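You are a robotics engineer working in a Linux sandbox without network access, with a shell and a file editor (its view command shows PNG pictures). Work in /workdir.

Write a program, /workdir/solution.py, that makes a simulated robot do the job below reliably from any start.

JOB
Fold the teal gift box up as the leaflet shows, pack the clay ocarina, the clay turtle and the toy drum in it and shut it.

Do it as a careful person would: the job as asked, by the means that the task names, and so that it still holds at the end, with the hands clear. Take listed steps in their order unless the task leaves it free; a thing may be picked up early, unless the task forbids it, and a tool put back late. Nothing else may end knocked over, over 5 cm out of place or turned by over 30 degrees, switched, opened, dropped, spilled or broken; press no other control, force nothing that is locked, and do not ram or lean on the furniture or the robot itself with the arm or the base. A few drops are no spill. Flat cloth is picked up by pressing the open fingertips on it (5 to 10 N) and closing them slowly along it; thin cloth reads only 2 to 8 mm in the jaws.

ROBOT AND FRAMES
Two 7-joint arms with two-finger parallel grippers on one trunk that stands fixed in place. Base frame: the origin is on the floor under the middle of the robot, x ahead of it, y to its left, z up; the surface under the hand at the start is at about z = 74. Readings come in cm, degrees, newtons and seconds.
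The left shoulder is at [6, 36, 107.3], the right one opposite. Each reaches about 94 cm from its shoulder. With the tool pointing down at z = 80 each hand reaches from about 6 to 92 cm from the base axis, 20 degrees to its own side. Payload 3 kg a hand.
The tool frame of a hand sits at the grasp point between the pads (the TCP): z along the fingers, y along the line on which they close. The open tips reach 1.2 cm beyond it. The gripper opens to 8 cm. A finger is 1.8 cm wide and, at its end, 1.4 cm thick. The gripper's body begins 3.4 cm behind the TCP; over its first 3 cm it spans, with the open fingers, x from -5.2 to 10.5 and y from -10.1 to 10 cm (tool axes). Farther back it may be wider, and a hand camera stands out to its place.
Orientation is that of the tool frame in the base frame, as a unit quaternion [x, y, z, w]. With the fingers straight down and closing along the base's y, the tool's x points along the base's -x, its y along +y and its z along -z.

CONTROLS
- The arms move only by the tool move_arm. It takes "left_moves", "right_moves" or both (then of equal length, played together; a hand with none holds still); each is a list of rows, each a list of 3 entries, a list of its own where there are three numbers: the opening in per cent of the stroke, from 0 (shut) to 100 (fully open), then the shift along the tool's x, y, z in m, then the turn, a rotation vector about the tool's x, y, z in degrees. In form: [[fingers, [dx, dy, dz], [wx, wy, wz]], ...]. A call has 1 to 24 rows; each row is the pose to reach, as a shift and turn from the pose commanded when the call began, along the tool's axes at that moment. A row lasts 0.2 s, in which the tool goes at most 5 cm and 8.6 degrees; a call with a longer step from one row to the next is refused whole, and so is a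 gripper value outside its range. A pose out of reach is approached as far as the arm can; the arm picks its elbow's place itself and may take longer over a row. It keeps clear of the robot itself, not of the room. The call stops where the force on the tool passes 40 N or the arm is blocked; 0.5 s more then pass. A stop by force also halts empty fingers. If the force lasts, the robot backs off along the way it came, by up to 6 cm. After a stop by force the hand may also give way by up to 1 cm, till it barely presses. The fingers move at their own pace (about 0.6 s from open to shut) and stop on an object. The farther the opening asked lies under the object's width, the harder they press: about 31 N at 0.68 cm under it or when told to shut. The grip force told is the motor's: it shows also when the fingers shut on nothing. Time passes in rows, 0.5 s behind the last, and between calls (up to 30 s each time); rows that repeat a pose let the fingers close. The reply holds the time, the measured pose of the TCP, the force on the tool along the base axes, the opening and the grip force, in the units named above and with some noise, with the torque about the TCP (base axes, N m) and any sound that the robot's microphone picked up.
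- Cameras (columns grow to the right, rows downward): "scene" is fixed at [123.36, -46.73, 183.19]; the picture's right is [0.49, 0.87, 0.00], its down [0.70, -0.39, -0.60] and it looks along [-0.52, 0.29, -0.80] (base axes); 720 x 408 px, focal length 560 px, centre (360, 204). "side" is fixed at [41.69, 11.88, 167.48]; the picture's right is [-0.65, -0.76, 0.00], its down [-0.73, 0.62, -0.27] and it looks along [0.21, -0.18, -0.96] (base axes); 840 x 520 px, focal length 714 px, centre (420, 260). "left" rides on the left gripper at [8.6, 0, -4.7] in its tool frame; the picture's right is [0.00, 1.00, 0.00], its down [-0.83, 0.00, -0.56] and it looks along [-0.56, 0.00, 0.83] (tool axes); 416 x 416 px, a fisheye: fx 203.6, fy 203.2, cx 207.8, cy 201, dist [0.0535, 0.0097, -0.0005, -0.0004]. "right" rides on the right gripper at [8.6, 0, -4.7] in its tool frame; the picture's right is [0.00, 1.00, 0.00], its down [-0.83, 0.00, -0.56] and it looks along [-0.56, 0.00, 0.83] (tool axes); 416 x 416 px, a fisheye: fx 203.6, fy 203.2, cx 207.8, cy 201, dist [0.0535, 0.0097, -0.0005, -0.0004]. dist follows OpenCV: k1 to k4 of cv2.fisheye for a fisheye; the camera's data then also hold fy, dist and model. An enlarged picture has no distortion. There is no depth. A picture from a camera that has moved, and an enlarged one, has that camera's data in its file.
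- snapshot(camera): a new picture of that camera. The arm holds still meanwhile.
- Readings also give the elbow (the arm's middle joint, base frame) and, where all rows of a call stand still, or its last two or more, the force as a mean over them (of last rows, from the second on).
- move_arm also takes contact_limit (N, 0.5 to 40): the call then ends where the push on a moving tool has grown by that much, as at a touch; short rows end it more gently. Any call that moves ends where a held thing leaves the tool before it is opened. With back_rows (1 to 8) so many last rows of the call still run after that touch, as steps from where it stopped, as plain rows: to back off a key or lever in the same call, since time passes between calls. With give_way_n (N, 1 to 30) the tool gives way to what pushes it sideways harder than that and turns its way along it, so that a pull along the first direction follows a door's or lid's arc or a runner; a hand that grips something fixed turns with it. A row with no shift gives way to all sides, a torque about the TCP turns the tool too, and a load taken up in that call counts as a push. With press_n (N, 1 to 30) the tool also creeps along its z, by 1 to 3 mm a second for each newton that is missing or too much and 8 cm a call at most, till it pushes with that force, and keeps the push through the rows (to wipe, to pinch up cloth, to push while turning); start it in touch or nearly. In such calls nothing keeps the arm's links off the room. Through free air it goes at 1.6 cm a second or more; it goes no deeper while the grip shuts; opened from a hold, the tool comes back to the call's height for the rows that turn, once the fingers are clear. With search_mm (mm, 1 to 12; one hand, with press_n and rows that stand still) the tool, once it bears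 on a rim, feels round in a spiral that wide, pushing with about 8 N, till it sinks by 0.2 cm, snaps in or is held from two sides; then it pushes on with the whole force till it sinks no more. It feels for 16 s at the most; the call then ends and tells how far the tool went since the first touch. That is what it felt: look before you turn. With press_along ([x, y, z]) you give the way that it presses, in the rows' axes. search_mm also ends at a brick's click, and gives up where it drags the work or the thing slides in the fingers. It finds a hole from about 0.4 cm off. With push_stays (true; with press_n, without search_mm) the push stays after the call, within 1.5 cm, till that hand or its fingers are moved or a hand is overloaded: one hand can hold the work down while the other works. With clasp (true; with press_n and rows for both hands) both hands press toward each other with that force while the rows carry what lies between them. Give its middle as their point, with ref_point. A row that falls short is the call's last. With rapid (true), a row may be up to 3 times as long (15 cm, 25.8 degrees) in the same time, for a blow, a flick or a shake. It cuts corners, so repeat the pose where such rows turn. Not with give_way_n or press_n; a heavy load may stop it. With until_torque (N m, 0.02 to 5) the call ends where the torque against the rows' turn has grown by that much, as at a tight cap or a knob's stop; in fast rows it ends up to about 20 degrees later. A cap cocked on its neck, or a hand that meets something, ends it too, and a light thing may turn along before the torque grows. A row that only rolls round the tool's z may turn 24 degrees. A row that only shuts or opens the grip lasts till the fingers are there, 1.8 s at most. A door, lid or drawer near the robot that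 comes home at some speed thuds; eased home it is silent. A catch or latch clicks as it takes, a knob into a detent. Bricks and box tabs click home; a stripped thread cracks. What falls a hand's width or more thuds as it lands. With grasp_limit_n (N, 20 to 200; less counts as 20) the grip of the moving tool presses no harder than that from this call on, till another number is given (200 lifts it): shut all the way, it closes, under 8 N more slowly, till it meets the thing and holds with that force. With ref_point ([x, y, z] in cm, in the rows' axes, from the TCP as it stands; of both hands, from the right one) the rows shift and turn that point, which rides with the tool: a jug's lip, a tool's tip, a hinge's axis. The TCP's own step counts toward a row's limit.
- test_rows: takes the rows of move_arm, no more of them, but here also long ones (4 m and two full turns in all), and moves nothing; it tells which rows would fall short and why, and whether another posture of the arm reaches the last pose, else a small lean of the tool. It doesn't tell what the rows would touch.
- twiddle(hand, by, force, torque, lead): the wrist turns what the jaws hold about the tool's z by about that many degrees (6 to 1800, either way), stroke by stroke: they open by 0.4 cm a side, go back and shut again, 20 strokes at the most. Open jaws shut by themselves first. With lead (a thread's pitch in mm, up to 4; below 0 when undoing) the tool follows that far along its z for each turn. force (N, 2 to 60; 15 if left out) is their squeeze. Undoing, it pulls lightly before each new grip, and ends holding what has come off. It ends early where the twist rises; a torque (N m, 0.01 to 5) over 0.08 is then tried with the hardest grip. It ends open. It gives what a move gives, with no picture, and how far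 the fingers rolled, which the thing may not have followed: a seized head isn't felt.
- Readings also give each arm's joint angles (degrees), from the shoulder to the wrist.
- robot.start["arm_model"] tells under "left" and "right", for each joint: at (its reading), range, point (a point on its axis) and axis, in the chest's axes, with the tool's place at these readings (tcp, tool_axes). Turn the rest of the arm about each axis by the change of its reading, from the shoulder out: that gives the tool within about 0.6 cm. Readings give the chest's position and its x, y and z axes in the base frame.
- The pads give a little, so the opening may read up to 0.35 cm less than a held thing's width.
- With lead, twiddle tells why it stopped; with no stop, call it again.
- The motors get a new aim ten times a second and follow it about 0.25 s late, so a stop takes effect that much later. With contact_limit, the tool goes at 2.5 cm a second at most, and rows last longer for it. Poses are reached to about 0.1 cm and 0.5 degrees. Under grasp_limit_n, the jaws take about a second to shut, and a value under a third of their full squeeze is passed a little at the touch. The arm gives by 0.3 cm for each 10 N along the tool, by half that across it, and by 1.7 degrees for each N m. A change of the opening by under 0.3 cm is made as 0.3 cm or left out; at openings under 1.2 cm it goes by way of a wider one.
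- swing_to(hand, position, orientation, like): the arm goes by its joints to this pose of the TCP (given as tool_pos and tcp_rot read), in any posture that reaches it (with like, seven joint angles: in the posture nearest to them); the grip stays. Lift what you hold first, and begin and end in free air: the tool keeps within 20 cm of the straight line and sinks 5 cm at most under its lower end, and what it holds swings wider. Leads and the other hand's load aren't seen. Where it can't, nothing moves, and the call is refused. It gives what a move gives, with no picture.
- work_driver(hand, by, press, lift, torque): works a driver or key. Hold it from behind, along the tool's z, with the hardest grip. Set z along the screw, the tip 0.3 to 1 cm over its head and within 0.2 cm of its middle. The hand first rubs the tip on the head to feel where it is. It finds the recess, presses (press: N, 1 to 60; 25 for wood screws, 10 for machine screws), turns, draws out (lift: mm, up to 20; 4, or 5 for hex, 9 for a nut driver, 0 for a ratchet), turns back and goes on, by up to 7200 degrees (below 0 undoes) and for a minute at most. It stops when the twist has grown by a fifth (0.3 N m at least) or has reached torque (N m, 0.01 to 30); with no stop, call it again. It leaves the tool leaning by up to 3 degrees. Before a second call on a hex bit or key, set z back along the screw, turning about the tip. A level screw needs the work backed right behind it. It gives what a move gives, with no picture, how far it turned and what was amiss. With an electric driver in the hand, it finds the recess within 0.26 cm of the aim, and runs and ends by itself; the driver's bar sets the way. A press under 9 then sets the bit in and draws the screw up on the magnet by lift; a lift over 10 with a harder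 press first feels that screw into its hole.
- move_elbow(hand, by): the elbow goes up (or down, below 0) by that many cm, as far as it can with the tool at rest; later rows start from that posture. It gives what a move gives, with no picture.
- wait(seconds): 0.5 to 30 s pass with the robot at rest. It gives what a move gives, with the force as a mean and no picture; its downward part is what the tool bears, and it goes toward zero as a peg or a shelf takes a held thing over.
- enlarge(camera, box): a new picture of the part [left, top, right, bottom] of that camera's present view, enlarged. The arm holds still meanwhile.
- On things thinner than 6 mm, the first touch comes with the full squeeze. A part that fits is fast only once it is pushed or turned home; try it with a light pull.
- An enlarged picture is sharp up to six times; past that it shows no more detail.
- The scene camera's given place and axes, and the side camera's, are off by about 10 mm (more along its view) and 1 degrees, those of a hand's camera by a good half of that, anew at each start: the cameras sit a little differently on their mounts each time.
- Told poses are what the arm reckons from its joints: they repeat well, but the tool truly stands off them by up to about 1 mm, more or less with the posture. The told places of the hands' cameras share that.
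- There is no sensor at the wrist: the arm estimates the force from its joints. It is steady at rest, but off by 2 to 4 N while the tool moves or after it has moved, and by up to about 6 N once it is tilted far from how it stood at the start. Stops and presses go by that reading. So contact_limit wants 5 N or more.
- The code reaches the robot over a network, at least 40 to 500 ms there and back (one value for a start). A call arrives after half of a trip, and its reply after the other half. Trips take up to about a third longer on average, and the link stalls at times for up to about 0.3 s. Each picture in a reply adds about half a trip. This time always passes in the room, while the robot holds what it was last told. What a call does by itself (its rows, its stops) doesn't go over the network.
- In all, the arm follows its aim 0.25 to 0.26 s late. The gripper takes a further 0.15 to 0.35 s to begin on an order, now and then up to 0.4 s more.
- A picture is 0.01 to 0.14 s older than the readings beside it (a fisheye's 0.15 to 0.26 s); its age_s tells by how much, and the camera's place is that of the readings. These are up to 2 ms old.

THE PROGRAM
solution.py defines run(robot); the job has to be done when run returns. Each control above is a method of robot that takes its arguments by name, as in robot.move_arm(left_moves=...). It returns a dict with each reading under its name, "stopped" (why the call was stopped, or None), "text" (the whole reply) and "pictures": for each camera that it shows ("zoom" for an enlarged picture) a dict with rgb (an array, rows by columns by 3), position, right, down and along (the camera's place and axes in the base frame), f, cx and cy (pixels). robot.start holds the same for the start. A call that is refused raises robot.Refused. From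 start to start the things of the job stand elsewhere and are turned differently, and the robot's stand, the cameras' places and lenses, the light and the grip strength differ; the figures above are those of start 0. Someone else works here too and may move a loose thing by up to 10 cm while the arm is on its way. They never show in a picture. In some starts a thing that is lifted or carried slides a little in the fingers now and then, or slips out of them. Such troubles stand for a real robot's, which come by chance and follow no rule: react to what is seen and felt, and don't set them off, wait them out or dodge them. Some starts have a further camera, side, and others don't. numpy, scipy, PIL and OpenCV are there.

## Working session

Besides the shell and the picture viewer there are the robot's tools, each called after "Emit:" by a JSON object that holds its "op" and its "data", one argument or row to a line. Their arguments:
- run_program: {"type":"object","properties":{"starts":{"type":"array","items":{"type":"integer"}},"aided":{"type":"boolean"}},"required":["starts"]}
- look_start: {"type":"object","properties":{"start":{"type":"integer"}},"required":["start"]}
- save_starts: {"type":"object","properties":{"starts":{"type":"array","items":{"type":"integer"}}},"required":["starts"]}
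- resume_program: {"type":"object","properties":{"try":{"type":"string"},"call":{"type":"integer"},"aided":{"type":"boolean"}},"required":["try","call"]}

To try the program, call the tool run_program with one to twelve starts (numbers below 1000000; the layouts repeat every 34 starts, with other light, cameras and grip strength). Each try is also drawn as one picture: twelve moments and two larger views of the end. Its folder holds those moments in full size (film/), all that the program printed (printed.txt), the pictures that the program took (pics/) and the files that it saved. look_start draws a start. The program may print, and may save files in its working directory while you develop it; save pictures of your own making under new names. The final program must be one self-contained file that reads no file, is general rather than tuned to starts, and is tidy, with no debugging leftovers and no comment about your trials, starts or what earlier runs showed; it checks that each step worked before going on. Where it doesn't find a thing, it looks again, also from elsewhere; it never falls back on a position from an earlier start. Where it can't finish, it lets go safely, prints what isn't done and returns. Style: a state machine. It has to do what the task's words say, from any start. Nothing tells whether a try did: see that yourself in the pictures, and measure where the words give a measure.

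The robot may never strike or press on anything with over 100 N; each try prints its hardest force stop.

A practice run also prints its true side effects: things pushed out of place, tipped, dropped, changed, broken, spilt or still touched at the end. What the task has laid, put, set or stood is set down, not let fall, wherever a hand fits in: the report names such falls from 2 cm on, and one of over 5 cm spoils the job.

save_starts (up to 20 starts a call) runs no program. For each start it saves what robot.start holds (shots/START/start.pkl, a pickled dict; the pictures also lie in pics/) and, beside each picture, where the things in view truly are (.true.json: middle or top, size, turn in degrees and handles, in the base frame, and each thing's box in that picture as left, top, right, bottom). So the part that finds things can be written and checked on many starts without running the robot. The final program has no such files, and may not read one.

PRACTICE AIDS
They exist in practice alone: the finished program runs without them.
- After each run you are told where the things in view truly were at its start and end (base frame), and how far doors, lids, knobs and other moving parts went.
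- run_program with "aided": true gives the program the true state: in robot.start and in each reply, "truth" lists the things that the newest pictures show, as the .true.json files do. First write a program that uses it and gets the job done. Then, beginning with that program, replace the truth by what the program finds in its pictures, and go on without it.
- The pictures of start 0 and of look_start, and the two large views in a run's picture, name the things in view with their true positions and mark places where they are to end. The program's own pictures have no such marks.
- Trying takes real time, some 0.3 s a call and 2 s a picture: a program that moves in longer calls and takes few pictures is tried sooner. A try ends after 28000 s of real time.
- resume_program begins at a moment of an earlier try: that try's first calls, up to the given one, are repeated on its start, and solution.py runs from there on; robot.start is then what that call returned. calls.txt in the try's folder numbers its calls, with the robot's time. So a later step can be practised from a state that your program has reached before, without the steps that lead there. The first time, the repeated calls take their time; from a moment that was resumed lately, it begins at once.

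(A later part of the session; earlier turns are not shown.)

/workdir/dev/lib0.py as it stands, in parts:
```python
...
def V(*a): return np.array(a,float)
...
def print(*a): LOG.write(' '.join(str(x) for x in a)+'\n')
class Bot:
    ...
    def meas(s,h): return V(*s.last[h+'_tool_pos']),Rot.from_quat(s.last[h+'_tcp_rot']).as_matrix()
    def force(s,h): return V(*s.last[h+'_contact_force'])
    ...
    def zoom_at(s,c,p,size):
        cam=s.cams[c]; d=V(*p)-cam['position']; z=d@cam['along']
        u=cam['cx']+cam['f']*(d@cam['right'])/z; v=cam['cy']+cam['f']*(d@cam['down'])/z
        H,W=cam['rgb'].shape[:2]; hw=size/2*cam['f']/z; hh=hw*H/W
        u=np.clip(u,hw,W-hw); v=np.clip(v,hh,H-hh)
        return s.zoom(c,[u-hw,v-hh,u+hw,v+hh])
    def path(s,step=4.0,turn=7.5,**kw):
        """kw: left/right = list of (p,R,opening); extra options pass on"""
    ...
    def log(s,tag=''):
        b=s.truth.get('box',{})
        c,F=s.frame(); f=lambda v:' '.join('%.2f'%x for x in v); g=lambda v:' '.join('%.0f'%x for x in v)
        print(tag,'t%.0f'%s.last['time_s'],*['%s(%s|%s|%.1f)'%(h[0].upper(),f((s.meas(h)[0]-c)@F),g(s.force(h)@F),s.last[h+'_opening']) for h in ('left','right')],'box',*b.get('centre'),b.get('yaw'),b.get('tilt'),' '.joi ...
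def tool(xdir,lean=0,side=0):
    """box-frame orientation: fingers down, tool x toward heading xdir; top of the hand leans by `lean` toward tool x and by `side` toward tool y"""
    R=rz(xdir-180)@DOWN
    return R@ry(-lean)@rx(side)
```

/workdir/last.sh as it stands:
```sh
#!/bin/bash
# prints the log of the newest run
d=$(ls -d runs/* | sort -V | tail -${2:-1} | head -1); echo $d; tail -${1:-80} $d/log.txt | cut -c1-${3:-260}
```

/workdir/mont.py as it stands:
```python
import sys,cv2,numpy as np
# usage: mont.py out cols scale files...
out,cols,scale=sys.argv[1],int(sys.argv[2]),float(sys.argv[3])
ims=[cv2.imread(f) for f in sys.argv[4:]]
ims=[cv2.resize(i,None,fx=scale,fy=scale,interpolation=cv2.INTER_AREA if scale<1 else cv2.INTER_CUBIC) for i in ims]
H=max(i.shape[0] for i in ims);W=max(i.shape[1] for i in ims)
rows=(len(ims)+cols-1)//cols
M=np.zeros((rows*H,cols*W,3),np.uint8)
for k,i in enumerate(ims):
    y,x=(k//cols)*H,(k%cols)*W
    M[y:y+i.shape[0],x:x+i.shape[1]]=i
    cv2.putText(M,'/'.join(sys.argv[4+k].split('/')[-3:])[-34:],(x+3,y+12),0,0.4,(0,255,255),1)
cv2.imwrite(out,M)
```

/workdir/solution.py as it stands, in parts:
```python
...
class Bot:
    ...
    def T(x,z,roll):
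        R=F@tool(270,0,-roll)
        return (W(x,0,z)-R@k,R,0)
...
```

Emit:
{"op": "run_program", "data": {
  "starts": [25],
  "aided": true
}}

```text
start 25: the program ran to its end; ended at 85 s after 30 calls; force stops 0; side effects: gift box is still touched; picture: runs/010_start25/film.png
truly, at the start (base frame, cm): teal gift box middle [46.8, -8.3, 74.1], turned -80.0 degrees; clay ocarina middle [81.4, 6.2, 75.1], turned -26.0 degrees; teal gift box inside top [47.0, -8.3, 74.3], turned -80.0 degrees; clay turtle middle [67.4, 13.1, 75.1], turned -11.0 degrees; toy drum middle [41.9, 10.4, 75.1], turned 178.0 degrees; leaflet middle [59.0, 32.2, 87.3], turned 1.0 degrees; teal gift box right side middle [48.5, -18.4, 74.1], turned to -0.0 degrees (shut 90.0, open 0.0); teal gift box right back ear middle [58.1, -16.8, 74.1], turned to 0.0 degrees (shut 90.0, open 0.0); teal gift box left back ear middle [54.6, 3.4, 74.1], turned to 0.0 degrees (shut 90.0, open 0.0); teal gift box right front ear middle [38.9, -20.0, 74.1], turned to -0.0 degrees (shut 90.0, open 0.0); teal gift box left side middle [45.1, 1.7, 74.1], turned to -0.0 degrees (shut 90.0, open 0.0); teal gift box right lid wing middle [67.3, -14.1, 74.1], turned to 0.0 degrees (shut 90.0, open 0.0); teal gift box back wall middle [56.4, -6.7, 74.1], turned to -0.0 degrees (shut 90.0, open 0.0); teal gift box left lid wing middle [64.3, 3.9, 74.1], turned to 0.0 degrees (shut 90.0, open 0.0); teal gift box front wall middle [37.2, -10.0, 74.1], turned to -0.0 degrees (shut 90.0, open 0.0); teal gift box left front ear middle [35.5, 0.1, 74.1], turned to -0.0 degrees (shut 90.0, open 0.0)
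truly, at the end (base frame, cm): teal gift box middle [46.9, -8.3, 74.1], turned -80.0 degrees; clay ocarina middle [81.4, 6.2, 75.1], turned -26.0 degrees; teal gift box inside top [47.1, -8.3, 74.3], turned -80.0 degrees; clay turtle middle [67.4, 13.1, 75.1], turned -11.0 degrees; toy drum middle [41.9, 10.4, 75.1], turned 178.0 degrees; teal gift box right side middle [48.3, -16.4, 76.7], turned to 78.4 degrees (shut 90.0, open 0.0); teal gift box left side middle [45.2, 1.7, 74.1], turned to 0.0 degrees (shut 90.0, open 0.0); teal gift box front wall middle [37.3, -10.0, 74.1], turned to -0.0 degrees (shut 90.0, open 0.0); teal gift box right back ear middle [57.9, -15.1, 76.6], turned to -6.5 degrees (shut 90.0, open 0.0); teal gift box back wall middle [56.5, -6.7, 74.1], turned to 0.0 degrees (shut 90.0, open 0.0); teal gift box right front ear middle [38.7, -18.4, 76.6], turned to -6.5 degrees (shut 90.0, open 0.0); teal gift box left front ear middle [35.6, 0.1, 74.2], turned to -0.0 degrees (shut 90.0, open 0.0); teal gift box left back ear middle [54.7, 3.3, 74.2], turned to 0.0 degrees (shut 90.0, open 0.0); teal gift box wall top middle [34.5, -10.5, 74.2], turned to -0.0 degrees (shut 90.0, open 0.0); teal gift box inner wall middle [31.7, -11.0, 74.2], turned to -0.0 degrees (shut 90.0, open 0.0); teal gift box lid middle [65.6, -5.2, 74.2], turned to -0.0 degrees (shut 90.0, open 0.0)
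truly, parts that move: teal gift box right side turns from 90 (shut) to 0 (open) degrees: -0 at the start, -0 to 143.5 on the way, 78.4 at the end; teal gift box right back ear turns from 90 (shut) to 0 (open) degrees: 0 at the start, -18.8 to 0 on the way, -6.5 at the end; teal gift box left back ear turns from 90 (shut) to 0 (open) degrees: 0 at the start, 0 to 0 on the way, 0 at the end; teal gift box right front ear turns from 90 (shut) to 0 (open) degrees: -0 at the start, -18.8 to -0 on the way, -6.5 at the end; teal gift box left side turns from 90 (shut) to 0 (open) degrees: -0 at the start, -0 to -0 on the way, 0 at the end; teal gift box right lid wing turns from 90 (shut) to 0 (open) degrees: 0 at the start, 0 to 0 on the way, 0 at the end; teal gift box back wall turns from 90 (shut) to 0 (open) degrees: -0 at the start, -0 to -0 on the way, 0 at the end; teal gift box left lid wing turns from 90 (shut) to 0 (open) degrees: 0 at the start, 0 to 0 on the way, 0 at the end
```

```bash
cd /workdir; ./last.sh | sed 's/L([^)]*)//'
```

```text
runs/010_start25
held t8  R(17.27 -0.05 3.24|0 -1 1|0.0) box 46.8 -8.3 74.1 -80.0 0 
touch table t11  R(14.49 -0.11 1.26|-0 -1 1|0.0) box 46.8 -8.3 74.1 -80.0 0 
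-0.04269954355446544
push t12  R(14.07 0.03 1.26|7 -2 4|0.0) box 46.8 -8.3 74.1 -80.0 0 
a 15 t13  R(13.99 0.06 2.35|5 1 -0|0.0) box 46.8 -8.3 74.1 -80.0 0 rs=13.4
a 30 t15  R(13.69 0.08 3.29|7 -1 -1|0.0) box 46.8 -8.3 74.1 -80.0 0 rs=28.8
a 45 t17  R(13.11 0.01 3.88|8 -2 3|0.0) box 46.9 -8.3 74.1 -80.0 0 rs=41.9
a 20 t19  R(13.88 0.03 2.78|4 -3 3|0.0) box 46.9 -8.3 74.1 -80.0 0 rs=18.7
a 60 t22  R(12.18 0.08 4.58|9 -1 11|0.0) box 46.9 -8.3 74.1 -80.0 0 rs=55.5
a 90 t25  R(9.65 0.03 4.81|4 0 3|0.0) box 46.9 -8.3 74.1 -80.0 0 rs=88.1
a 70 t28  R(10.96 -0.05 4.44|1 2 -0|0.0) box 46.9 -8.3 74.1 -80.0 0 rs=70.9
a 50 t30  R(12.45 -0.04 3.82|-0 -0 0|0.0) box 46.9 -8.3 74.1 -80.0 0 rs=50.7
a 30 t31  R(13.43 0.01 3.25|0 -0 -0|0.0) box 46.9 -8.3 74.1 -80.0 0 rs=44.2
a 90 t36  R(9.64 -0.03 4.77|2 -1 -0|0.0) box 46.9 -8.3 74.1 -80.0 0 rs=88.8
a 120 t39  R(7.45 -0.01 4.29|2 1 1|0.0) box 46.9 -8.3 74.1 -80.0 0 rs=118.9
a 90 t42  R(9.54 -0.06 4.79|-0 -0 -1|0.0) box 46.9 -8.3 74.1 -80.0 0 rs=90.2
a 60 t45  R(11.69 -0.07 4.19|-3 -0 1|0.0) box 46.9 -8.3 74.1 -80.0 0 rs=61.5
a 45 t47  R(12.71 -0.08 3.76|-2 -1 0|0.0) box 46.9 -8.3 74.1 -80.0 0 rs=61.5
a 120 t53  R(7.41 -0.02 4.24|3 -2 0|0.0) box 46.9 -8.3 74.1 -80.0 0 rs=119.4
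a 150 t56  R(5.97 -0.03 3.11|8 -3 12|0.0) box 46.9 -8.3 74.1 -80.0 0 rbe=-16.9 rfe=-17.0 rs=143.0
a 120 t59  R(7.38 -0.07 4.29|-0 0 0|0.0) box 46.9 -8.3 74.1 -80.0 0 rbe=-6.5 rfe=-6.5 rs=120.0
a 90 t62  R(9.54 -0.05 4.77|0 -0 1|0.0) box 46.9 -8.3 74.1 -80.0 0 rbe=-6.5 rfe=-6.5 rs=91.0
a 60 t64  R(11.78 -0.03 4.20|-0 -0 0|0.0) box 46.9 -8.3 74.1 -80.0 0 rbe=-6.5 rfe=-6.5 rs=78.4
 t85  R(11.75 -0.03 4.21|-0 -0 0|0.0) box 46.9 -8.3 74.1 -80.0 0 rbe=-6.5 rfe=-6.5 rs=78.4
```

```bash
cd /workdir
cat > dev/rect.py <<'E'
import cv2,json,numpy as np
from scipy.spatial.transform import Rotation as Rot
d='runs/004_start25/pics/'
th=np.radians(-80.3); F=np.array([[np.cos(th),-np.sin(th),0],[np.sin(th),np.cos(th),0],[0,0,1]]); c=np.array([46.8,-8.3,74.3])
def rect(n,x0,x1,y0,y1,s):
    im=cv2.imread(d+n+'.png'); J=json.load(open(d+n+'.json'))
    X,Y=np.meshgrid(np.arange(x0,x1,1/s),np.arange(y0,y1,1/s))
    P=c+np.stack([X,Y,0*X],-1)@F.T-np.array(J['position'])
    z=P@J['along']; u=J['cx']+J['f']*(P@J['right'])/z; v=J['cy']+J['f']*(P@J['down'])/z
    return cv2.remap(im,u.astype(np.float32),v.astype(np.float32),cv2.INTER_CUBIC)
s=40
for n,(y0,y1) in (('008_zoom',(-20,0)),('013_zoom',(-9,18)),('017_zoom',(5,32)),('004_zoom',(-20,32))):
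    r=rect(n,-15,15,y0,y1,s).astype(float)
    m=((r[...,1]+r[...,0])/2-r[...,2]>10).astype(np.uint8)
    cs,h=cv2.findContours(m,cv2.RETR_CCOMP,cv2.CHAIN_APPROX_NONE)
    print(n)
    for k in cs:
        if cv2.contourArea(k)>800:
            p=cv2.approxPolyDP(k,3.5,True)[:,0]/s+[-15,y0]
            print(' '.join('(%.2f,%.2f)'%tuple(q) for q in p))
E
python3 dev/rect.py; MUJOCO_GL=osmesa python3 -c "
import mujoco
m=mujoco.MjModel.from_xml_string('<mujoco><worldbody><geom size=\"1\"/></worldbody></mujoco>')
r=mujoco.Renderer(m); print('osmesa ok')" 2>&1 | tail -1;  MUJOCO_GL=egl python3 -c "
import mujoco
m=mujoco.MjModel.from_xml_string('<mujoco><worldbody><geom size=\"1\"/></worldbody></mujoco>')
r=mujoco.Renderer(m); print('egl ok')" 2>&1 | tail -1
```

```text
008_zoom
(11.45,-12.30) (11.05,-12.57) (7.82,-12.55) (7.65,-12.43) (7.65,-6.70) (7.52,-6.62) (7.43,-6.90) (7.52,-7.32) (7.52,-12.05) (7.05,-12.25) (6.65,-17.55) (5.68,-17.60) (5.30,-17.88) (2.32,-17.85) (2.02,-17.60) (-2.68,-17.52) (-3.25,-17.82) (-5.93,-17.82) (-6.38,-17.52) (-7.30,-17.48) (-7.42,-17.32) (-7.72,-12.15) (-8.22,-11.90) (-8.40,-12.47) (-11.70,-12.47) (-11.93,-12.30) (-12.72,-10.68) (-12.78,-6.80) (-12.95,-6.43) (-12.97,-3.75) (-12.90,-3.65) (-9.85,-3.60) (-9.57,-3.43) (-9.53,-2.90) (-9.18,-2.65) (-9.03,-2.30) (-9.03,-1.75) (-9.32,-0.77) (-9.93,-0.27) (-9.85,-0.02) (7.35,-0.02) (6.93,-0.50) (6.77,-1.82) (6.80,-2.40) (7.12,-2.65) (7.02,-3.02) (7.15,-3.40) (10.35,-3.32) (10.70,-2.95) (12.05,-0.07) (12.55,-0.02) (12.55,-6.03) (12.30,-6.80) (12.32,-10.45)
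(2.00,-6.30) (2.12,-6.45) (5.65,-6.40) (5.68,-6.05) (2.27,-6.00) (2.05,-6.07)
(-6.38,-6.40) (-2.82,-6.45) (-2.72,-6.07) (-3.18,-5.97) (-6.30,-6.00)
(-8.22,-10.25) (-8.18,-7.45) (-8.00,-6.95) (-8.15,-6.65) (-8.30,-6.70)
013_zoom
(-12.80,-9.00) (-12.75,-6.55) (-12.95,-6.28) (-13.00,6.65) (-12.97,7.02) (-12.78,7.35) (-12.80,10.93) (-12.00,12.60) (-11.72,12.93) (-8.35,12.90) (-8.25,12.12) (-8.30,7.30) (-8.20,7.23) (-8.00,7.50) (-7.97,12.52) (-7.62,12.68) (-7.55,12.85) (-7.65,13.18) (-8.40,13.38) (-9.65,14.38) (-10.75,15.90) (-10.90,16.35) (-9.72,16.50) (-9.55,16.73) (-9.57,17.15) (-9.20,17.43) (-9.15,17.98) (6.73,17.98) (6.73,17.60) (7.02,17.35) (7.02,16.68) (7.32,16.60) (10.18,16.70) (10.60,17.02) (11.00,17.95) (11.23,17.98) (10.38,16.23) (9.40,14.77) (8.62,13.95) (7.77,13.40) (7.05,13.20) (6.95,12.82) (7.40,12.43) (7.35,7.50) (7.48,7.25) (7.60,7.23) (7.62,12.23) (7.73,12.90) (11.32,12.93) (12.35,10.88) (12.30,7.23) (12.48,7.00) (12.52,2.70) (12.45,-6.35) (12.20,-6.92) (12.23,-9.00) (7.60,-9.00) (7.50,-6.67) (7.35,-6.78) (7.48,-9.00) (-8.20,-9.00) (-8.18,-7.25) (-8.03,-6.88) (-8.18,-6.47) (-8.28,-6.53) (-8.30,-9.00)
(-2.75,-6.17) (-2.82,-6.00) (-6.18,-5.92) (-6.35,-6.00) (-6.38,-6.30) (-2.82,-6.42)
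(5.62,-6.17) (5.30,-6.10) (2.07,-6.05) (1.98,-6.17) (2.05,-6.47) (5.57,-6.55)
017_zoom
(-13.03,5.00) (-12.97,7.20) (-12.80,7.47) (-12.82,10.90) (-11.93,12.82) (-11.72,12.97) (-8.47,12.97) (-8.32,12.88) (-8.30,7.35) (-8.20,7.30) (-8.03,7.60) (-8.03,12.50) (-7.58,12.85) (-7.67,13.22) (-8.78,13.62) (-9.97,14.75) (-10.90,16.15) (-11.75,17.85) (-11.75,22.90) (-9.75,23.12) (-9.60,23.35) (-9.65,23.70) (-9.32,24.00) (-9.10,24.55) (-7.62,25.18) (-7.53,25.77) (-7.00,26.00) (-5.80,30.10) (5.23,30.15) (6.27,26.27) (6.43,26.00) (6.77,25.80) (6.68,24.23) (6.98,23.98) (7.00,23.27) (10.18,23.30) (10.68,23.77) (11.25,23.45) (11.20,17.85) (10.30,16.07) (9.18,14.50) (7.93,13.45) (7.10,13.22) (6.90,13.00) (6.93,12.75) (7.30,12.53) (7.35,12.15) (7.30,7.42) (7.48,7.15) (7.60,7.25) (7.62,12.80) (7.75,12.90) (11.25,12.85) (12.27,10.82) (12.23,7.35) (12.43,6.92) (12.45,5.00)
004_zoom
(6.68,-17.57) (5.85,-17.60) (5.32,-17.88) (2.60,-17.85) (1.95,-17.55) (-2.55,-17.48) (-2.97,-17.73) (-5.75,-17.75) (-6.28,-17.45) (-7.10,-17.38) (-7.28,-17.18) (-7.58,-12.07) (-8.03,-11.82) (-8.25,-12.28) (-8.47,-12.38) (-11.60,-12.32) (-12.62,-10.45) (-12.62,-6.75) (-12.82,-6.25) (-12.85,6.27) (-12.80,7.00) (-12.60,7.45) (-12.62,10.90) (-12.10,12.12) (-11.60,12.88) (-8.22,12.88) (-8.07,12.42) (-8.10,7.52) (-7.95,7.25) (-7.90,12.27) (-7.40,12.80) (-7.47,13.12) (-8.30,13.42) (-9.05,13.92) (-9.85,14.80) (-10.75,16.17) (-11.50,17.67) (-11.60,23.20) (-11.28,23.60) (-7.45,25.17) (-7.33,25.73) (-6.78,26.05) (-5.78,29.77) (-5.50,30.10) (5.32,30.17) (5.52,29.88) (6.52,26.17) (7.10,25.85) (7.23,25.30) (10.82,23.80) (10.75,23.38) (10.98,22.58) (10.52,21.98) (10.38,21.95) (10.07,20.58) (10.05,19.65) (10.07,18.98) (10.55,18.60) (10.52,17.90) (11.02,17.40) (11.00,17.17) (10.52,16.23) (9.48,14.70) (8.50,13.77) (7.95,13.42) (7.27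,13.23) (7.10,12.85) (7.55,12.45) (7.68,11.57) (7.80,12.62) (7.98,12.92) (11.35,12.92) (11.62,12.65) (12.43,10.95) (12.43,7.32) (12.62,6.90) (12.57,-5.05) (12.55,-6.45) (12.38,-6.85) (12.38,-10.55) (11.52,-12.35) (11.18,-12.62) (8.02,-12.60) (7.82,-12.50) (7.70,-12.03) (7.25,-12.18) (7.10,-12.62) (6.80,-17.43)
(-6.18,-6.22) (-6.00,-6.40) (-2.68,-6.35) (-2.68,-6.10) (-3.00,-5.95) (-6.03,-5.97)
(5.68,-6.10) (2.35,-6.03) (2.18,-6.20) (2.35,-6.43) (5.70,-6.47)
(7.73,-10.97) (7.75,-7.10) (7.62,-6.75) (7.62,-10.80)
AttributeError: 'NoneType' object has no attribute 'glGetError'
AttributeError: 'NoneType' object has no attribute 'eglQueryString'
```

```bash
cd /workdir
cat > dev/e8.py <<'E'
def run(robot):
    B=Bot(robot); B.cams=robot.start['pictures']
    B.path(left=[(V(50,10,112),None,0)],right=[(V(50,-30,112),None,0)])
    for name,RL,RR in (('out0',tool(90),tool(270)),('out10',tool(90,10),tool(270,10)),('out20',tool(90,20),tool(270,20)),('T',tool(90),tool(180)),('T20',tool(90,20),tool(180,0,-20)),('col0',tool(180),tool(180)),('col20',tool(180,0,20),tool(180,0,-20))):
        B.path(left=[(V(55,3,108),RL,0)],right=[(V(55,-23,108),RR,0)])
        rows=[[0,(RL.T@V(0,-k,0)/100).tolist(),[0,0,0]] for k in np.arange(1,13)]
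        rowr=[[0,(RR.T@V(0,k,0)/100).tolist(),[0,0,0]] for k in np.arange(1,13)]
        t=robot.test_rows(left_moves=rows,right_moves=rowr)
        print(name,t['text'][:400] if name in('out0',) else t['text'][:120], [k for k in t if k not in B.last])
        r=B.path(left=[(V(55,-9,108),)],right=[(V(55,-11,108),)],step=0.5)
        print('  ',B.meas('left')[0],B.meas('right')[0],B.force('left'),[round(np.degrees(Rot.from_matrix(B.meas(h)[1].T@R).magnitude()),1) for h,R in(('left',RL),('right',RR))],r['left_joint angles'],r['right_joint angles'])
        for h in B.cmd: B.cmd[h]=B.meas(h)
        if name in('out20','T20'): B.zoom_at('side',V(55,-10,112),50)
        B.path(left=[(V(55,3,108),RL,0)],right=[(V(55,-23,108),RR,0)])
E
cat dev/lib0.py dev/e8.py > solution.py
```

```text
(no output)
```

Emit:
{"op": "run_program", "data": {
  "starts": [25],
  "aided": true
}}

```text
start 25: the program ran to its end; ended at 61 s after 31 calls; force stops 6, the hardest at 52 N; side effects: none; picture: runs/011_start25/film.png
truly, at the start (base frame, cm): teal gift box middle [46.8, -8.3, 74.1], turned -80.0 degrees; clay ocarina middle [81.4, 6.2, 75.1], turned -26.0 degrees; teal gift box inside top [47.0, -8.3, 74.3], turned -80.0 degrees; clay turtle middle [67.4, 13.1, 75.1], turned -11.0 degrees; toy drum middle [41.9, 10.4, 75.1], turned 178.0 degrees; leaflet middle [59.0, 32.2, 87.3], turned 1.0 degrees; teal gift box right side middle [48.5, -18.4, 74.1], turned to -0.0 degrees (shut 90.0, open 0.0); teal gift box right back ear middle [58.1, -16.8, 74.1], turned to 0.0 degrees (shut 90.0, open 0.0); teal gift box left back ear middle [54.6, 3.4, 74.1], turned to 0.0 degrees (shut 90.0, open 0.0); teal gift box right front ear middle [38.9, -20.0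, 74.1], turned to -0.0 degrees (shut 90.0, open 0.0); teal gift box left side middle [45.1, 1.7, 74.1], turned to -0.0 degrees (shut 90.0, open 0.0); teal gift box right lid wing middle [67.3, -14.1, 74.1], turned to 0.0 degrees (shut 90.0, open 0.0); teal gift box back wall middle [56.4, -6.7, 74.1], turned to -0.0 degrees (shut 90.0, open 0.0); teal gift box left lid wing middle [64.3, 3.9, 74.1], turned to 0.0 degrees (shut 90.0, open 0.0); teal gift box front wall middle [37.2, -10.0, 74.1], turned to -0.0 degrees (shut 90.0, open 0.0); teal gift box left front ear middle [35.5, 0.1, 74.1], turned to -0.0 degrees (shut 90.0, open 0.0)
truly, at the end (base frame, cm): teal gift box middle [46.8, -8.3, 74.1], turned -80.0 degrees; clay ocarina middle [81.4, 6.2, 75.1], turned -26.0 degrees; teal gift box inside top [47.0, -8.3, 74.3], turned -80.0 degrees; clay turtle middle [67.4, 13.1, 75.1], turned -11.0 degrees; toy drum middle [41.9, 10.4, 75.1], turned 178.0 degrees; teal gift box left back ear middle [54.6, 3.4, 74.1], turned to 0.0 degrees (shut 90.0, open 0.0); teal gift box right back ear middle [58.1, -16.8, 74.1], turned to 0.0 degrees (shut 90.0, open 0.0); teal gift box right side middle [48.5, -18.4, 74.1], turned to -0.0 degrees (shut 90.0, open 0.0); teal gift box left lid wing middle [64.3, 3.9, 74.1], turned to 0.0 degrees (shut 90.0, open 0.0); teal gift box back wall middle [56.4, -6.7, 74.1], turned to -0.0 degrees (shut 90.0, open 0.0); teal gift box left side middle [45.1, 1.7, 74.1], turned to -0.0 degrees (shut 90.0, open 0.0); teal gift box lid middle [65.5, -5.1, 74.1], turned to 0.0 degrees (shut 90.0, open 0.0); teal gift box right lid wing middle [67.3, -14.1, 74.1], turned to 0.0 degrees (shut 90.0, open 0.0); teal gift box right front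 ear middle [38.9, -20.0, 74.1], turned to -0.0 degrees (shut 90.0, open 0.0); leaflet middle [59.0, 32.2, 87.3], turned 1.0 degrees; teal gift box left front ear middle [35.5, 0.1, 74.1], turned to -0.0 degrees (shut 90.0, open 0.0)
truly, parts that move: teal gift box right side turns from 90 (shut) to 0 (open) degrees: -0 at the start, -0 to -0 on the way, -0 at the end; teal gift box right back ear turns from 90 (shut) to 0 (open) degrees: 0 at the start, 0 to 0 on the way, 0 at the end; teal gift box left back ear turns from 90 (shut) to 0 (open) degrees: 0 at the start, 0 to 0 on the way, 0 at the end; teal gift box right front ear turns from 90 (shut) to 0 (open) degrees: -0 at the start, -0 to -0 on the way, -0 at the end; teal gift box left side turns from 90 (shut) to 0 (open) degrees: -0 at the start, -0 to -0 on the way, -0 at the end; teal gift box right lid wing turns from 90 (shut) to 0 (open) degrees: 0 at the start, 0 to 0 on the way, 0 at the end; teal gift box back wall turns from 90 (shut) to 0 (open) degrees: -0 at the start, -0 to -0 on the way, -0 at the end; teal gift box left lid wing turns from 90 (shut) to 0 (open) degrees: 0 at the start, 0 to 0 on the way, 0 at the end
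```

```bash
cd /workdir; ./last.sh 80 1 420
```

```text
runs/011_start25
out0 every row is in reach ['every row is in reach']
  TEXT ['stops so far: 1']
STOP stopped in row 18 (left hand): the arm was blocked (hand on the other arm); the commanded pose is now the measured one
   [ 55.03  -4.83 108.02] [ 55.05 -15.25 107.95] [-0.9  0.3 -1.5] [np.float64(0.3), np.float64(0.3)] [-20.5, 45.0, 81.6, 93.9, -45.0, 81.3, -23.9] [19.3, -2.9, 3.5, 120.6, 0.4, 62.4, -67.2]
  TEXT ['stops so far: 1']
  TEXT ['stops so far: 1']
out10 every row is in reach ['every row is in reach']
  TEXT ['stops so far: 2, the hardest at 46 N']
STOP stopped in row 22 (left hand): the force on the tool passed its limit at 46 N (the readings are from after the stop) (hand on the other arm); the commanded pose is now th
   [ 55.47  -6.2  108.02] [ 55.44 -14.37 107.91] [-0.6  0.1 -0.5] [np.float64(2.7), np.float64(2.8)] [-27.1, 48.0, 85.1, 100.0, -43.6, 67.9, -24.4] [19.1, -3.8, 1.2, 123.2, 14.5, 57.0, -76.8]
  TEXT ['stops so far: 2, the hardest at 46 N']
  TEXT ['stops so far: 2, the hardest at 46 N']
out20 every row is in reach ['every row is in reach']
  TEXT ['stops so far: 3, the hardest at 49 N']
STOP stopped in row 24 (left hand): the force on the tool passed its limit at 49 N (the readings are from after the stop) (hand on the other arm); the commanded pose is now th
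   [ 55.56  -7.19 108.12] [ 55.51 -13.2  108.09] [-1.4 -0.6 -2.6] [np.float64(3.3), np.float64(3.4)] [-31.4, 51.5, 87.2, 104.9, -43.4, 57.0, -25.3] [19.5, -4.3, -0.4, 125.1, 27.4, 54.3, -85.7]
  TEXT ['stops so far: 3, the hardest at 49 N']
  TEXT ['stops so far: 3, the hardest at 49 N']
T left hand would fall short: row 8, 9, 10 (row 8: the arm would meet the other arm; short by 0.6 cm and 0.0 degrees; anot ['left hand would fall short', 'right hand would fall short']
  TEXT ['stops so far: 4, the hardest at 51 N']
STOP stopped in row 16 (left hand): the force on the tool passed its limit at 51 N (the readings are from after the stop) (hand on the other arm); the commanded pose is now th
   [ 55.62  -2.71 108.03] [ 55.38 -17.6  107.85] [-0.3  0.1 -2. ] [np.float64(3.0), np.float64(2.8)] [-26.7, 42.6, 82.7, 98.5, -41.7, 76.1, -26.1] [9.1, -4.3, 10.4, 122.7, 3.7, 60.8, 18.7]
  TEXT ['stops so far: 4, the hardest at 51 N']
  TEXT ['stops so far: 4, the hardest at 51 N']
T20 every row is in reach ['every row is in reach']
  TEXT ['stops so far: 5, the hardest at 51 N']
STOP stopped in row 20 (left hand): the force on the tool passed its limit at 47 N (the readings are from after the stop) (hand on the other arm); the commanded pose is now th
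   [ 55.5   -5.13 108.21] [ 55.47 -15.26 107.92] [ 0.  -0.3 -1. ] [np.float64(3.3), np.float64(3.4)] [-35.4, 49.5, 88.1, 107.8, -40.7, 55.9, -27.3] [10.5, -5.3, 6.3, 126.2, 28.1, 55.2, 2.2]
  TEXT ['stops so far: 5, the hardest at 51 N']
  TEXT ['stops so far: 5, the hardest at 51 N']
col0 every row is in reach ['every row is in reach']
  TEXT ['stops so far: 6, the hardest at 52 N']
STOP stopped in row 11 (right hand): the force on the tool passed its limit at 52 N (the readings are from after the stop) (hand on the other arm); the commanded pose is now t
   [ 55.68  -0.61 108.03] [ 55.47 -19.88 107.89] [-1.7  0.9 -1.4] [np.float64(5.4), np.float64(5.7)] [-33.6, 47.7, 89.3, 102.6, -46.3, 76.0, 65.7] [7.7, -6.1, 8.8, 124.8, 6.8, 59.3, 14.7]
  TEXT ['stops so far: 6, the hardest at 52 N']
  TEXT ['stops so far: 6, the hardest at 52 N']
col20 every row is in reach ['every row is in reach']
  TEXT ['stops so far: 7, the hardest at 52 N']
STOP stopped in row 15 (left hand): the force on the tool passed its limit at 50 N (the readings are from after the stop) (hand on the other arm); the commanded pose is now th
   [ 55.55  -2.69 108.06] [ 55.44 -17.55 108.2 ] [ 0.2  0.4 -2.4] [np.float64(4.3), np.float64(4.4)] [-40.6, 55.0, 92.5, 111.0, -46.4, 57.6, 64.9] [9.1, -6.7, 4.9, 127.3, 29.2, 56.5, -0.7]
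  TEXT ['stops so far: 7, the hardest at 52 N']
```

```bash
cd /workdir && ls && cat dev/lib0.py && cat dev/e7.py && cat last.sh && cat mont.py
```

```text
dev
geo0.py
last.sh
mont.py
pics
runs
shots
show0.py
solution.py
start0
v
import numpy as np, json, cv2
from scipy.spatial.transform import Rotation as Rot, Slerp
np.set_printoptions(precision=2, suppress=True, linewidth=200)
def rx(a): return Rot.from_euler('x',a,degrees=True).as_matrix()
def ry(a): return Rot.from_euler('y',a,degrees=True).as_matrix()
def rz(a): return Rot.from_euler('z',a,degrees=True).as_matrix()
DOWN=np.diag([-1.,1.,-1.])
def V(*a): return np.array(a,float)
LOG=open('log.txt','w',buffering=1)
def print(*a): LOG.write(' '.join(str(x) for x in a)+'\n')
class Bot:
    def __init__(s,robot):
        s.r=robot; s.last=robot.start; s.cmd={}; s.op={}; s.truth={}
        for h in ('left','right'):
            s.cmd[h]=s.meas(h); s.op[h]=min(8.0,s.last[h+'_opening'])
        s.take(robot.start)
    def meas(s,h): return V(*s.last[h+'_tool_pos']),Rot.from_quat(s.last[h+'_tcp_rot']).as_matrix()
    def force(s,h): return V(*s.last[h+'_contact_force'])
    def take(s,r):
        if 'left_tool_pos' in r: s.last=r
        s.fresh=set()
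        for t in r.get('truth',[]):
            n=t['name'].replace('teal gift box ','').replace('teal gift ',''); s.truth[n]=t; s.fresh.add(n)
        return r
    def angles(s): return {n:t['now'] for n,t in s.truth.items() if 'now' in t and n in s.fresh and abs(t['now'])>0.5}
    def snap(s,c): return s.take(s.r.snapshot(camera=c))['pictures'][c]
    def zoom(s,c,box): return s.take(s.r.enlarge(camera=c,box=[int(round(b)) for b in box]))['pictures']['zoom']
    def zoom_at(s,c,p,size):
        cam=s.cams[c]; d=V(*p)-cam['position']; z=d@cam['along']
        u=cam['cx']+cam['f']*(d@cam['right'])/z; v=cam['cy']+cam['f']*(d@cam['down'])/z
        H,W=cam['rgb'].shape[:2]; hw=size/2*cam['f']/z; hh=hw*H/W
        u=np.clip(u,hw,W-hw); v=np.clip(v,hh,H-hh)
        return s.zoom(c,[u-hw,v-hh,u+hw,v+hh])
    def path(s,step=4.0,turn=7.5,**kw):
        """kw: left/right = list of (p,R,opening); extra options pass on"""
        ways={h:kw.pop(h) for h in ('left','right') if h in kw}
        n=len(next(iter(ways.values())))
        rows={h:[] for h in ways}; cur={h:(s.cmd[h][0],s.cmd[h][1],s.op[h]) for h in ways}
        for i in range(n):
            k=1; tg={}
            for h in ways:
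                w=ways[h][i]; w=[c if x is None else x for x,c in zip(list(w)+[None]*(3-len(w)),cur[h])]
                tg[h]=(V(*w[0]),w[1],w[2])
                k=max(k,int(np.ceil(np.linalg.norm(tg[h][0]-cur[h][0])/step-1e-6)),int(np.ceil(np.degrees(Rot.from_matrix(cur[h][1].T@tg[h][1]).magnitude())/turn-1e-6)))
            for h in ways:
                rv=Rot.from_matrix(cur[h][1].T@tg[h][1]).as_rotvec()
                for j in range(1,k+1):
                    t=j/k
                    rows[h].append((cur[h][0]+(tg[h][0]-cur[h][0])*t,cur[h][1]@Rot.from_rotvec(rv*t).as_matrix(),cur[h][2]+(tg[h][2]-cur[h][2])*t))
                cur[h]=tg[h]
        N=len(next(iter(rows.values())))
        for a in range(0,N,24):
            args={}
            for h in rows:
                p0,R0=s.cmd[h]
                args[h+'_moves']=[[float(np.clip(o/8*100,0,100)),(R0.T@(p-p0)/100).tolist(),np.degrees(Rot.from_matrix(R0.T@R).as_rotvec()).tolist()] for p,R,o in rows[h][a:a+24]]
            r=s.take(s.r.move_arm(**args,**kw))
            for h in rows:
                p,R,o=rows[h][a:a+24][-1]; s.op[h]=o
                s.cmd[h]=s.meas(h) if (r['stopped'] or 'press_n' in kw) else (p,R)
            ex=[l for l in r['text'].split('\n') if not l.startswith(('time_s','left_','right_','chest','left joints','right joints','stopped in'))]
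            if ex: print('  TEXT',str(ex)[:330])
            if r['stopped']:
                if 'as much' not in r['stopped']: print('STOP',r['stopped'][:170])
                return r
        return r
    def go(s,h,p=None,R=None,o=None,**kw): return s.path(**{h:[(p,R,o)]},**kw)
    def frame(s):
        b=s.truth['box']; th=b['yaw']
        return V(b['centre'][0],b['centre'][1],74.0),rz(th)
    def log(s,tag=''):
        b=s.truth.get('box',{})
        c,F=s.frame(); f=lambda v:' '.join('%.2f'%x for x in v); g=lambda v:' '.join('%.0f'%x for x in v)
        print(tag,'t%.0f'%s.last['time_s'],*['%s(%s|%s|%.1f)'%(h[0].upper(),f((s.meas(h)[0]-c)@F),g(s.force(h)@F),s.last[h+'_opening']) for h in ('left','right')],'box',*b.get('centre'),b.get('yaw'),b.get('tilt'),' '.join('%s=%.1f'%(''.join(w[0] for w in n.split()),a) for n,a in sorted(s.angles().items())))
def tool(xdir,lean=0,side=0):
    """box-frame orientation: fingers down, tool x toward heading xdir; top of the hand leans by `lean` toward tool x and by `side` toward tool y"""
    R=rz(xdir-180)@DOWN
    return R@ry(-lean)@rx(side)
def run(robot):
    B=Bot(robot); B.cams=robot.start['pictures']
    c,F=B.frame()
    W=lambda *p:c+F@V(*p)
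    RL=F@tool(180,20)
    k=V(0,1.25,1.25)
    def T(x,z,roll):
        R=F@tool(270,0,-roll)
        return (W(x,0,z)-R@k,R,0)
    B.path(left=[(B.cmd['left'][0]+V(0,0,8),None,0),(W(-3,0,25),RL,0),(W(-3,0,3),RL,0)],right=[(B.cmd['right'][0]+V(0,0,3),None,0),T(16,25,0),T(16,2,0)])
    B.go('left',W(-3,0,0.5),contact_limit=5,step=0.3)
    B.path(left=[(None,)]*4,press_n=15,push_stays=True,press_along=(RL.T@V(0,0,-1)).tolist()); B.log('held')
    c,F=B.frame()
    B.path(right=[T(13.2,0.6,0)])
    B.path(right=[T(13.2,-1,0)],contact_limit=5,step=0.3); B.log('touch table')
    z0=(B.meas('right')[0]+B.meas('right')[1]@k)[2]-74-0.05; print(z0)
    B.path(right=[T(12.55,z0,0)]); B.log('push')
    def P(a):
        s,co=np.sin(np.radians(a)),np.cos(np.radians(a))
        roll=np.interp(a,[10,50],[0,35])
        r=np.interp(a,[0,30,70],[4.9,4.85,4.3])
        return T(7.65+r*co+0.15*s,0.15+r*s-0.15*co,roll)
    def arc(a0,a1):
        B.path(right=[P(a) for a in np.linspace(a0,a1,int(abs(a1-a0)/3)+1)[1:]]); B.log('a %d'%a1)
    arc(0,15); arc(15,30); arc(30,45); arc(45,20); arc(20,60); arc(60,90); B.zoom_at('scene',W(6,0,2),30)
    arc(90,70);arc(70,50);arc(50,30)
    arc(30,90); arc(90,120); B.zoom_at('scene',W(6,0,2),30); arc(120,90); arc(90,60); arc(60,45)
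    arc(45,120);arc(120,150); B.zoom_at('scene',W(6,0,2),30); arc(150,120); arc(120,90); arc(90,60)
    B.take(robot.wait(seconds=20)); B.log()
#!/bin/bash
# prints the log of the newest run
d=$(ls -d runs/* | sort -V | tail -${2:-1} | head -1); echo $d; tail -${1:-80} $d/log.txt | cut -c1-${3:-260}
import sys,cv2,numpy as np
# usage: mont.py out cols scale files...
out,cols,scale=sys.argv[1],int(sys.argv[2]),float(sys.argv[3])
ims=[cv2.imread(f) for f in sys.argv[4:]]
ims=[cv2.resize(i,None,fx=scale,fy=scale,interpolation=cv2.INTER_AREA if scale<1 else cv2.INTER_CUBIC) for i in ims]
H=max(i.shape[0] for i in ims);W=max(i.shape[1] for i in ims)
rows=(len(ims)+cols-1)//cols
M=np.zeros((rows*H,cols*W,3),np.uint8)
for k,i in enumerate(ims):
    y,x=(k//cols)*H,(k%cols)*W
    M[y:y+i.shape[0],x:x+i.shape[1]]=i
    cv2.putText(M,'/'.join(sys.argv[4+k].split('/')[-3:])[-34:],(x+3,y+12),0,0.4,(0,255,255),1)
cv2.imwrite(out,M)
```

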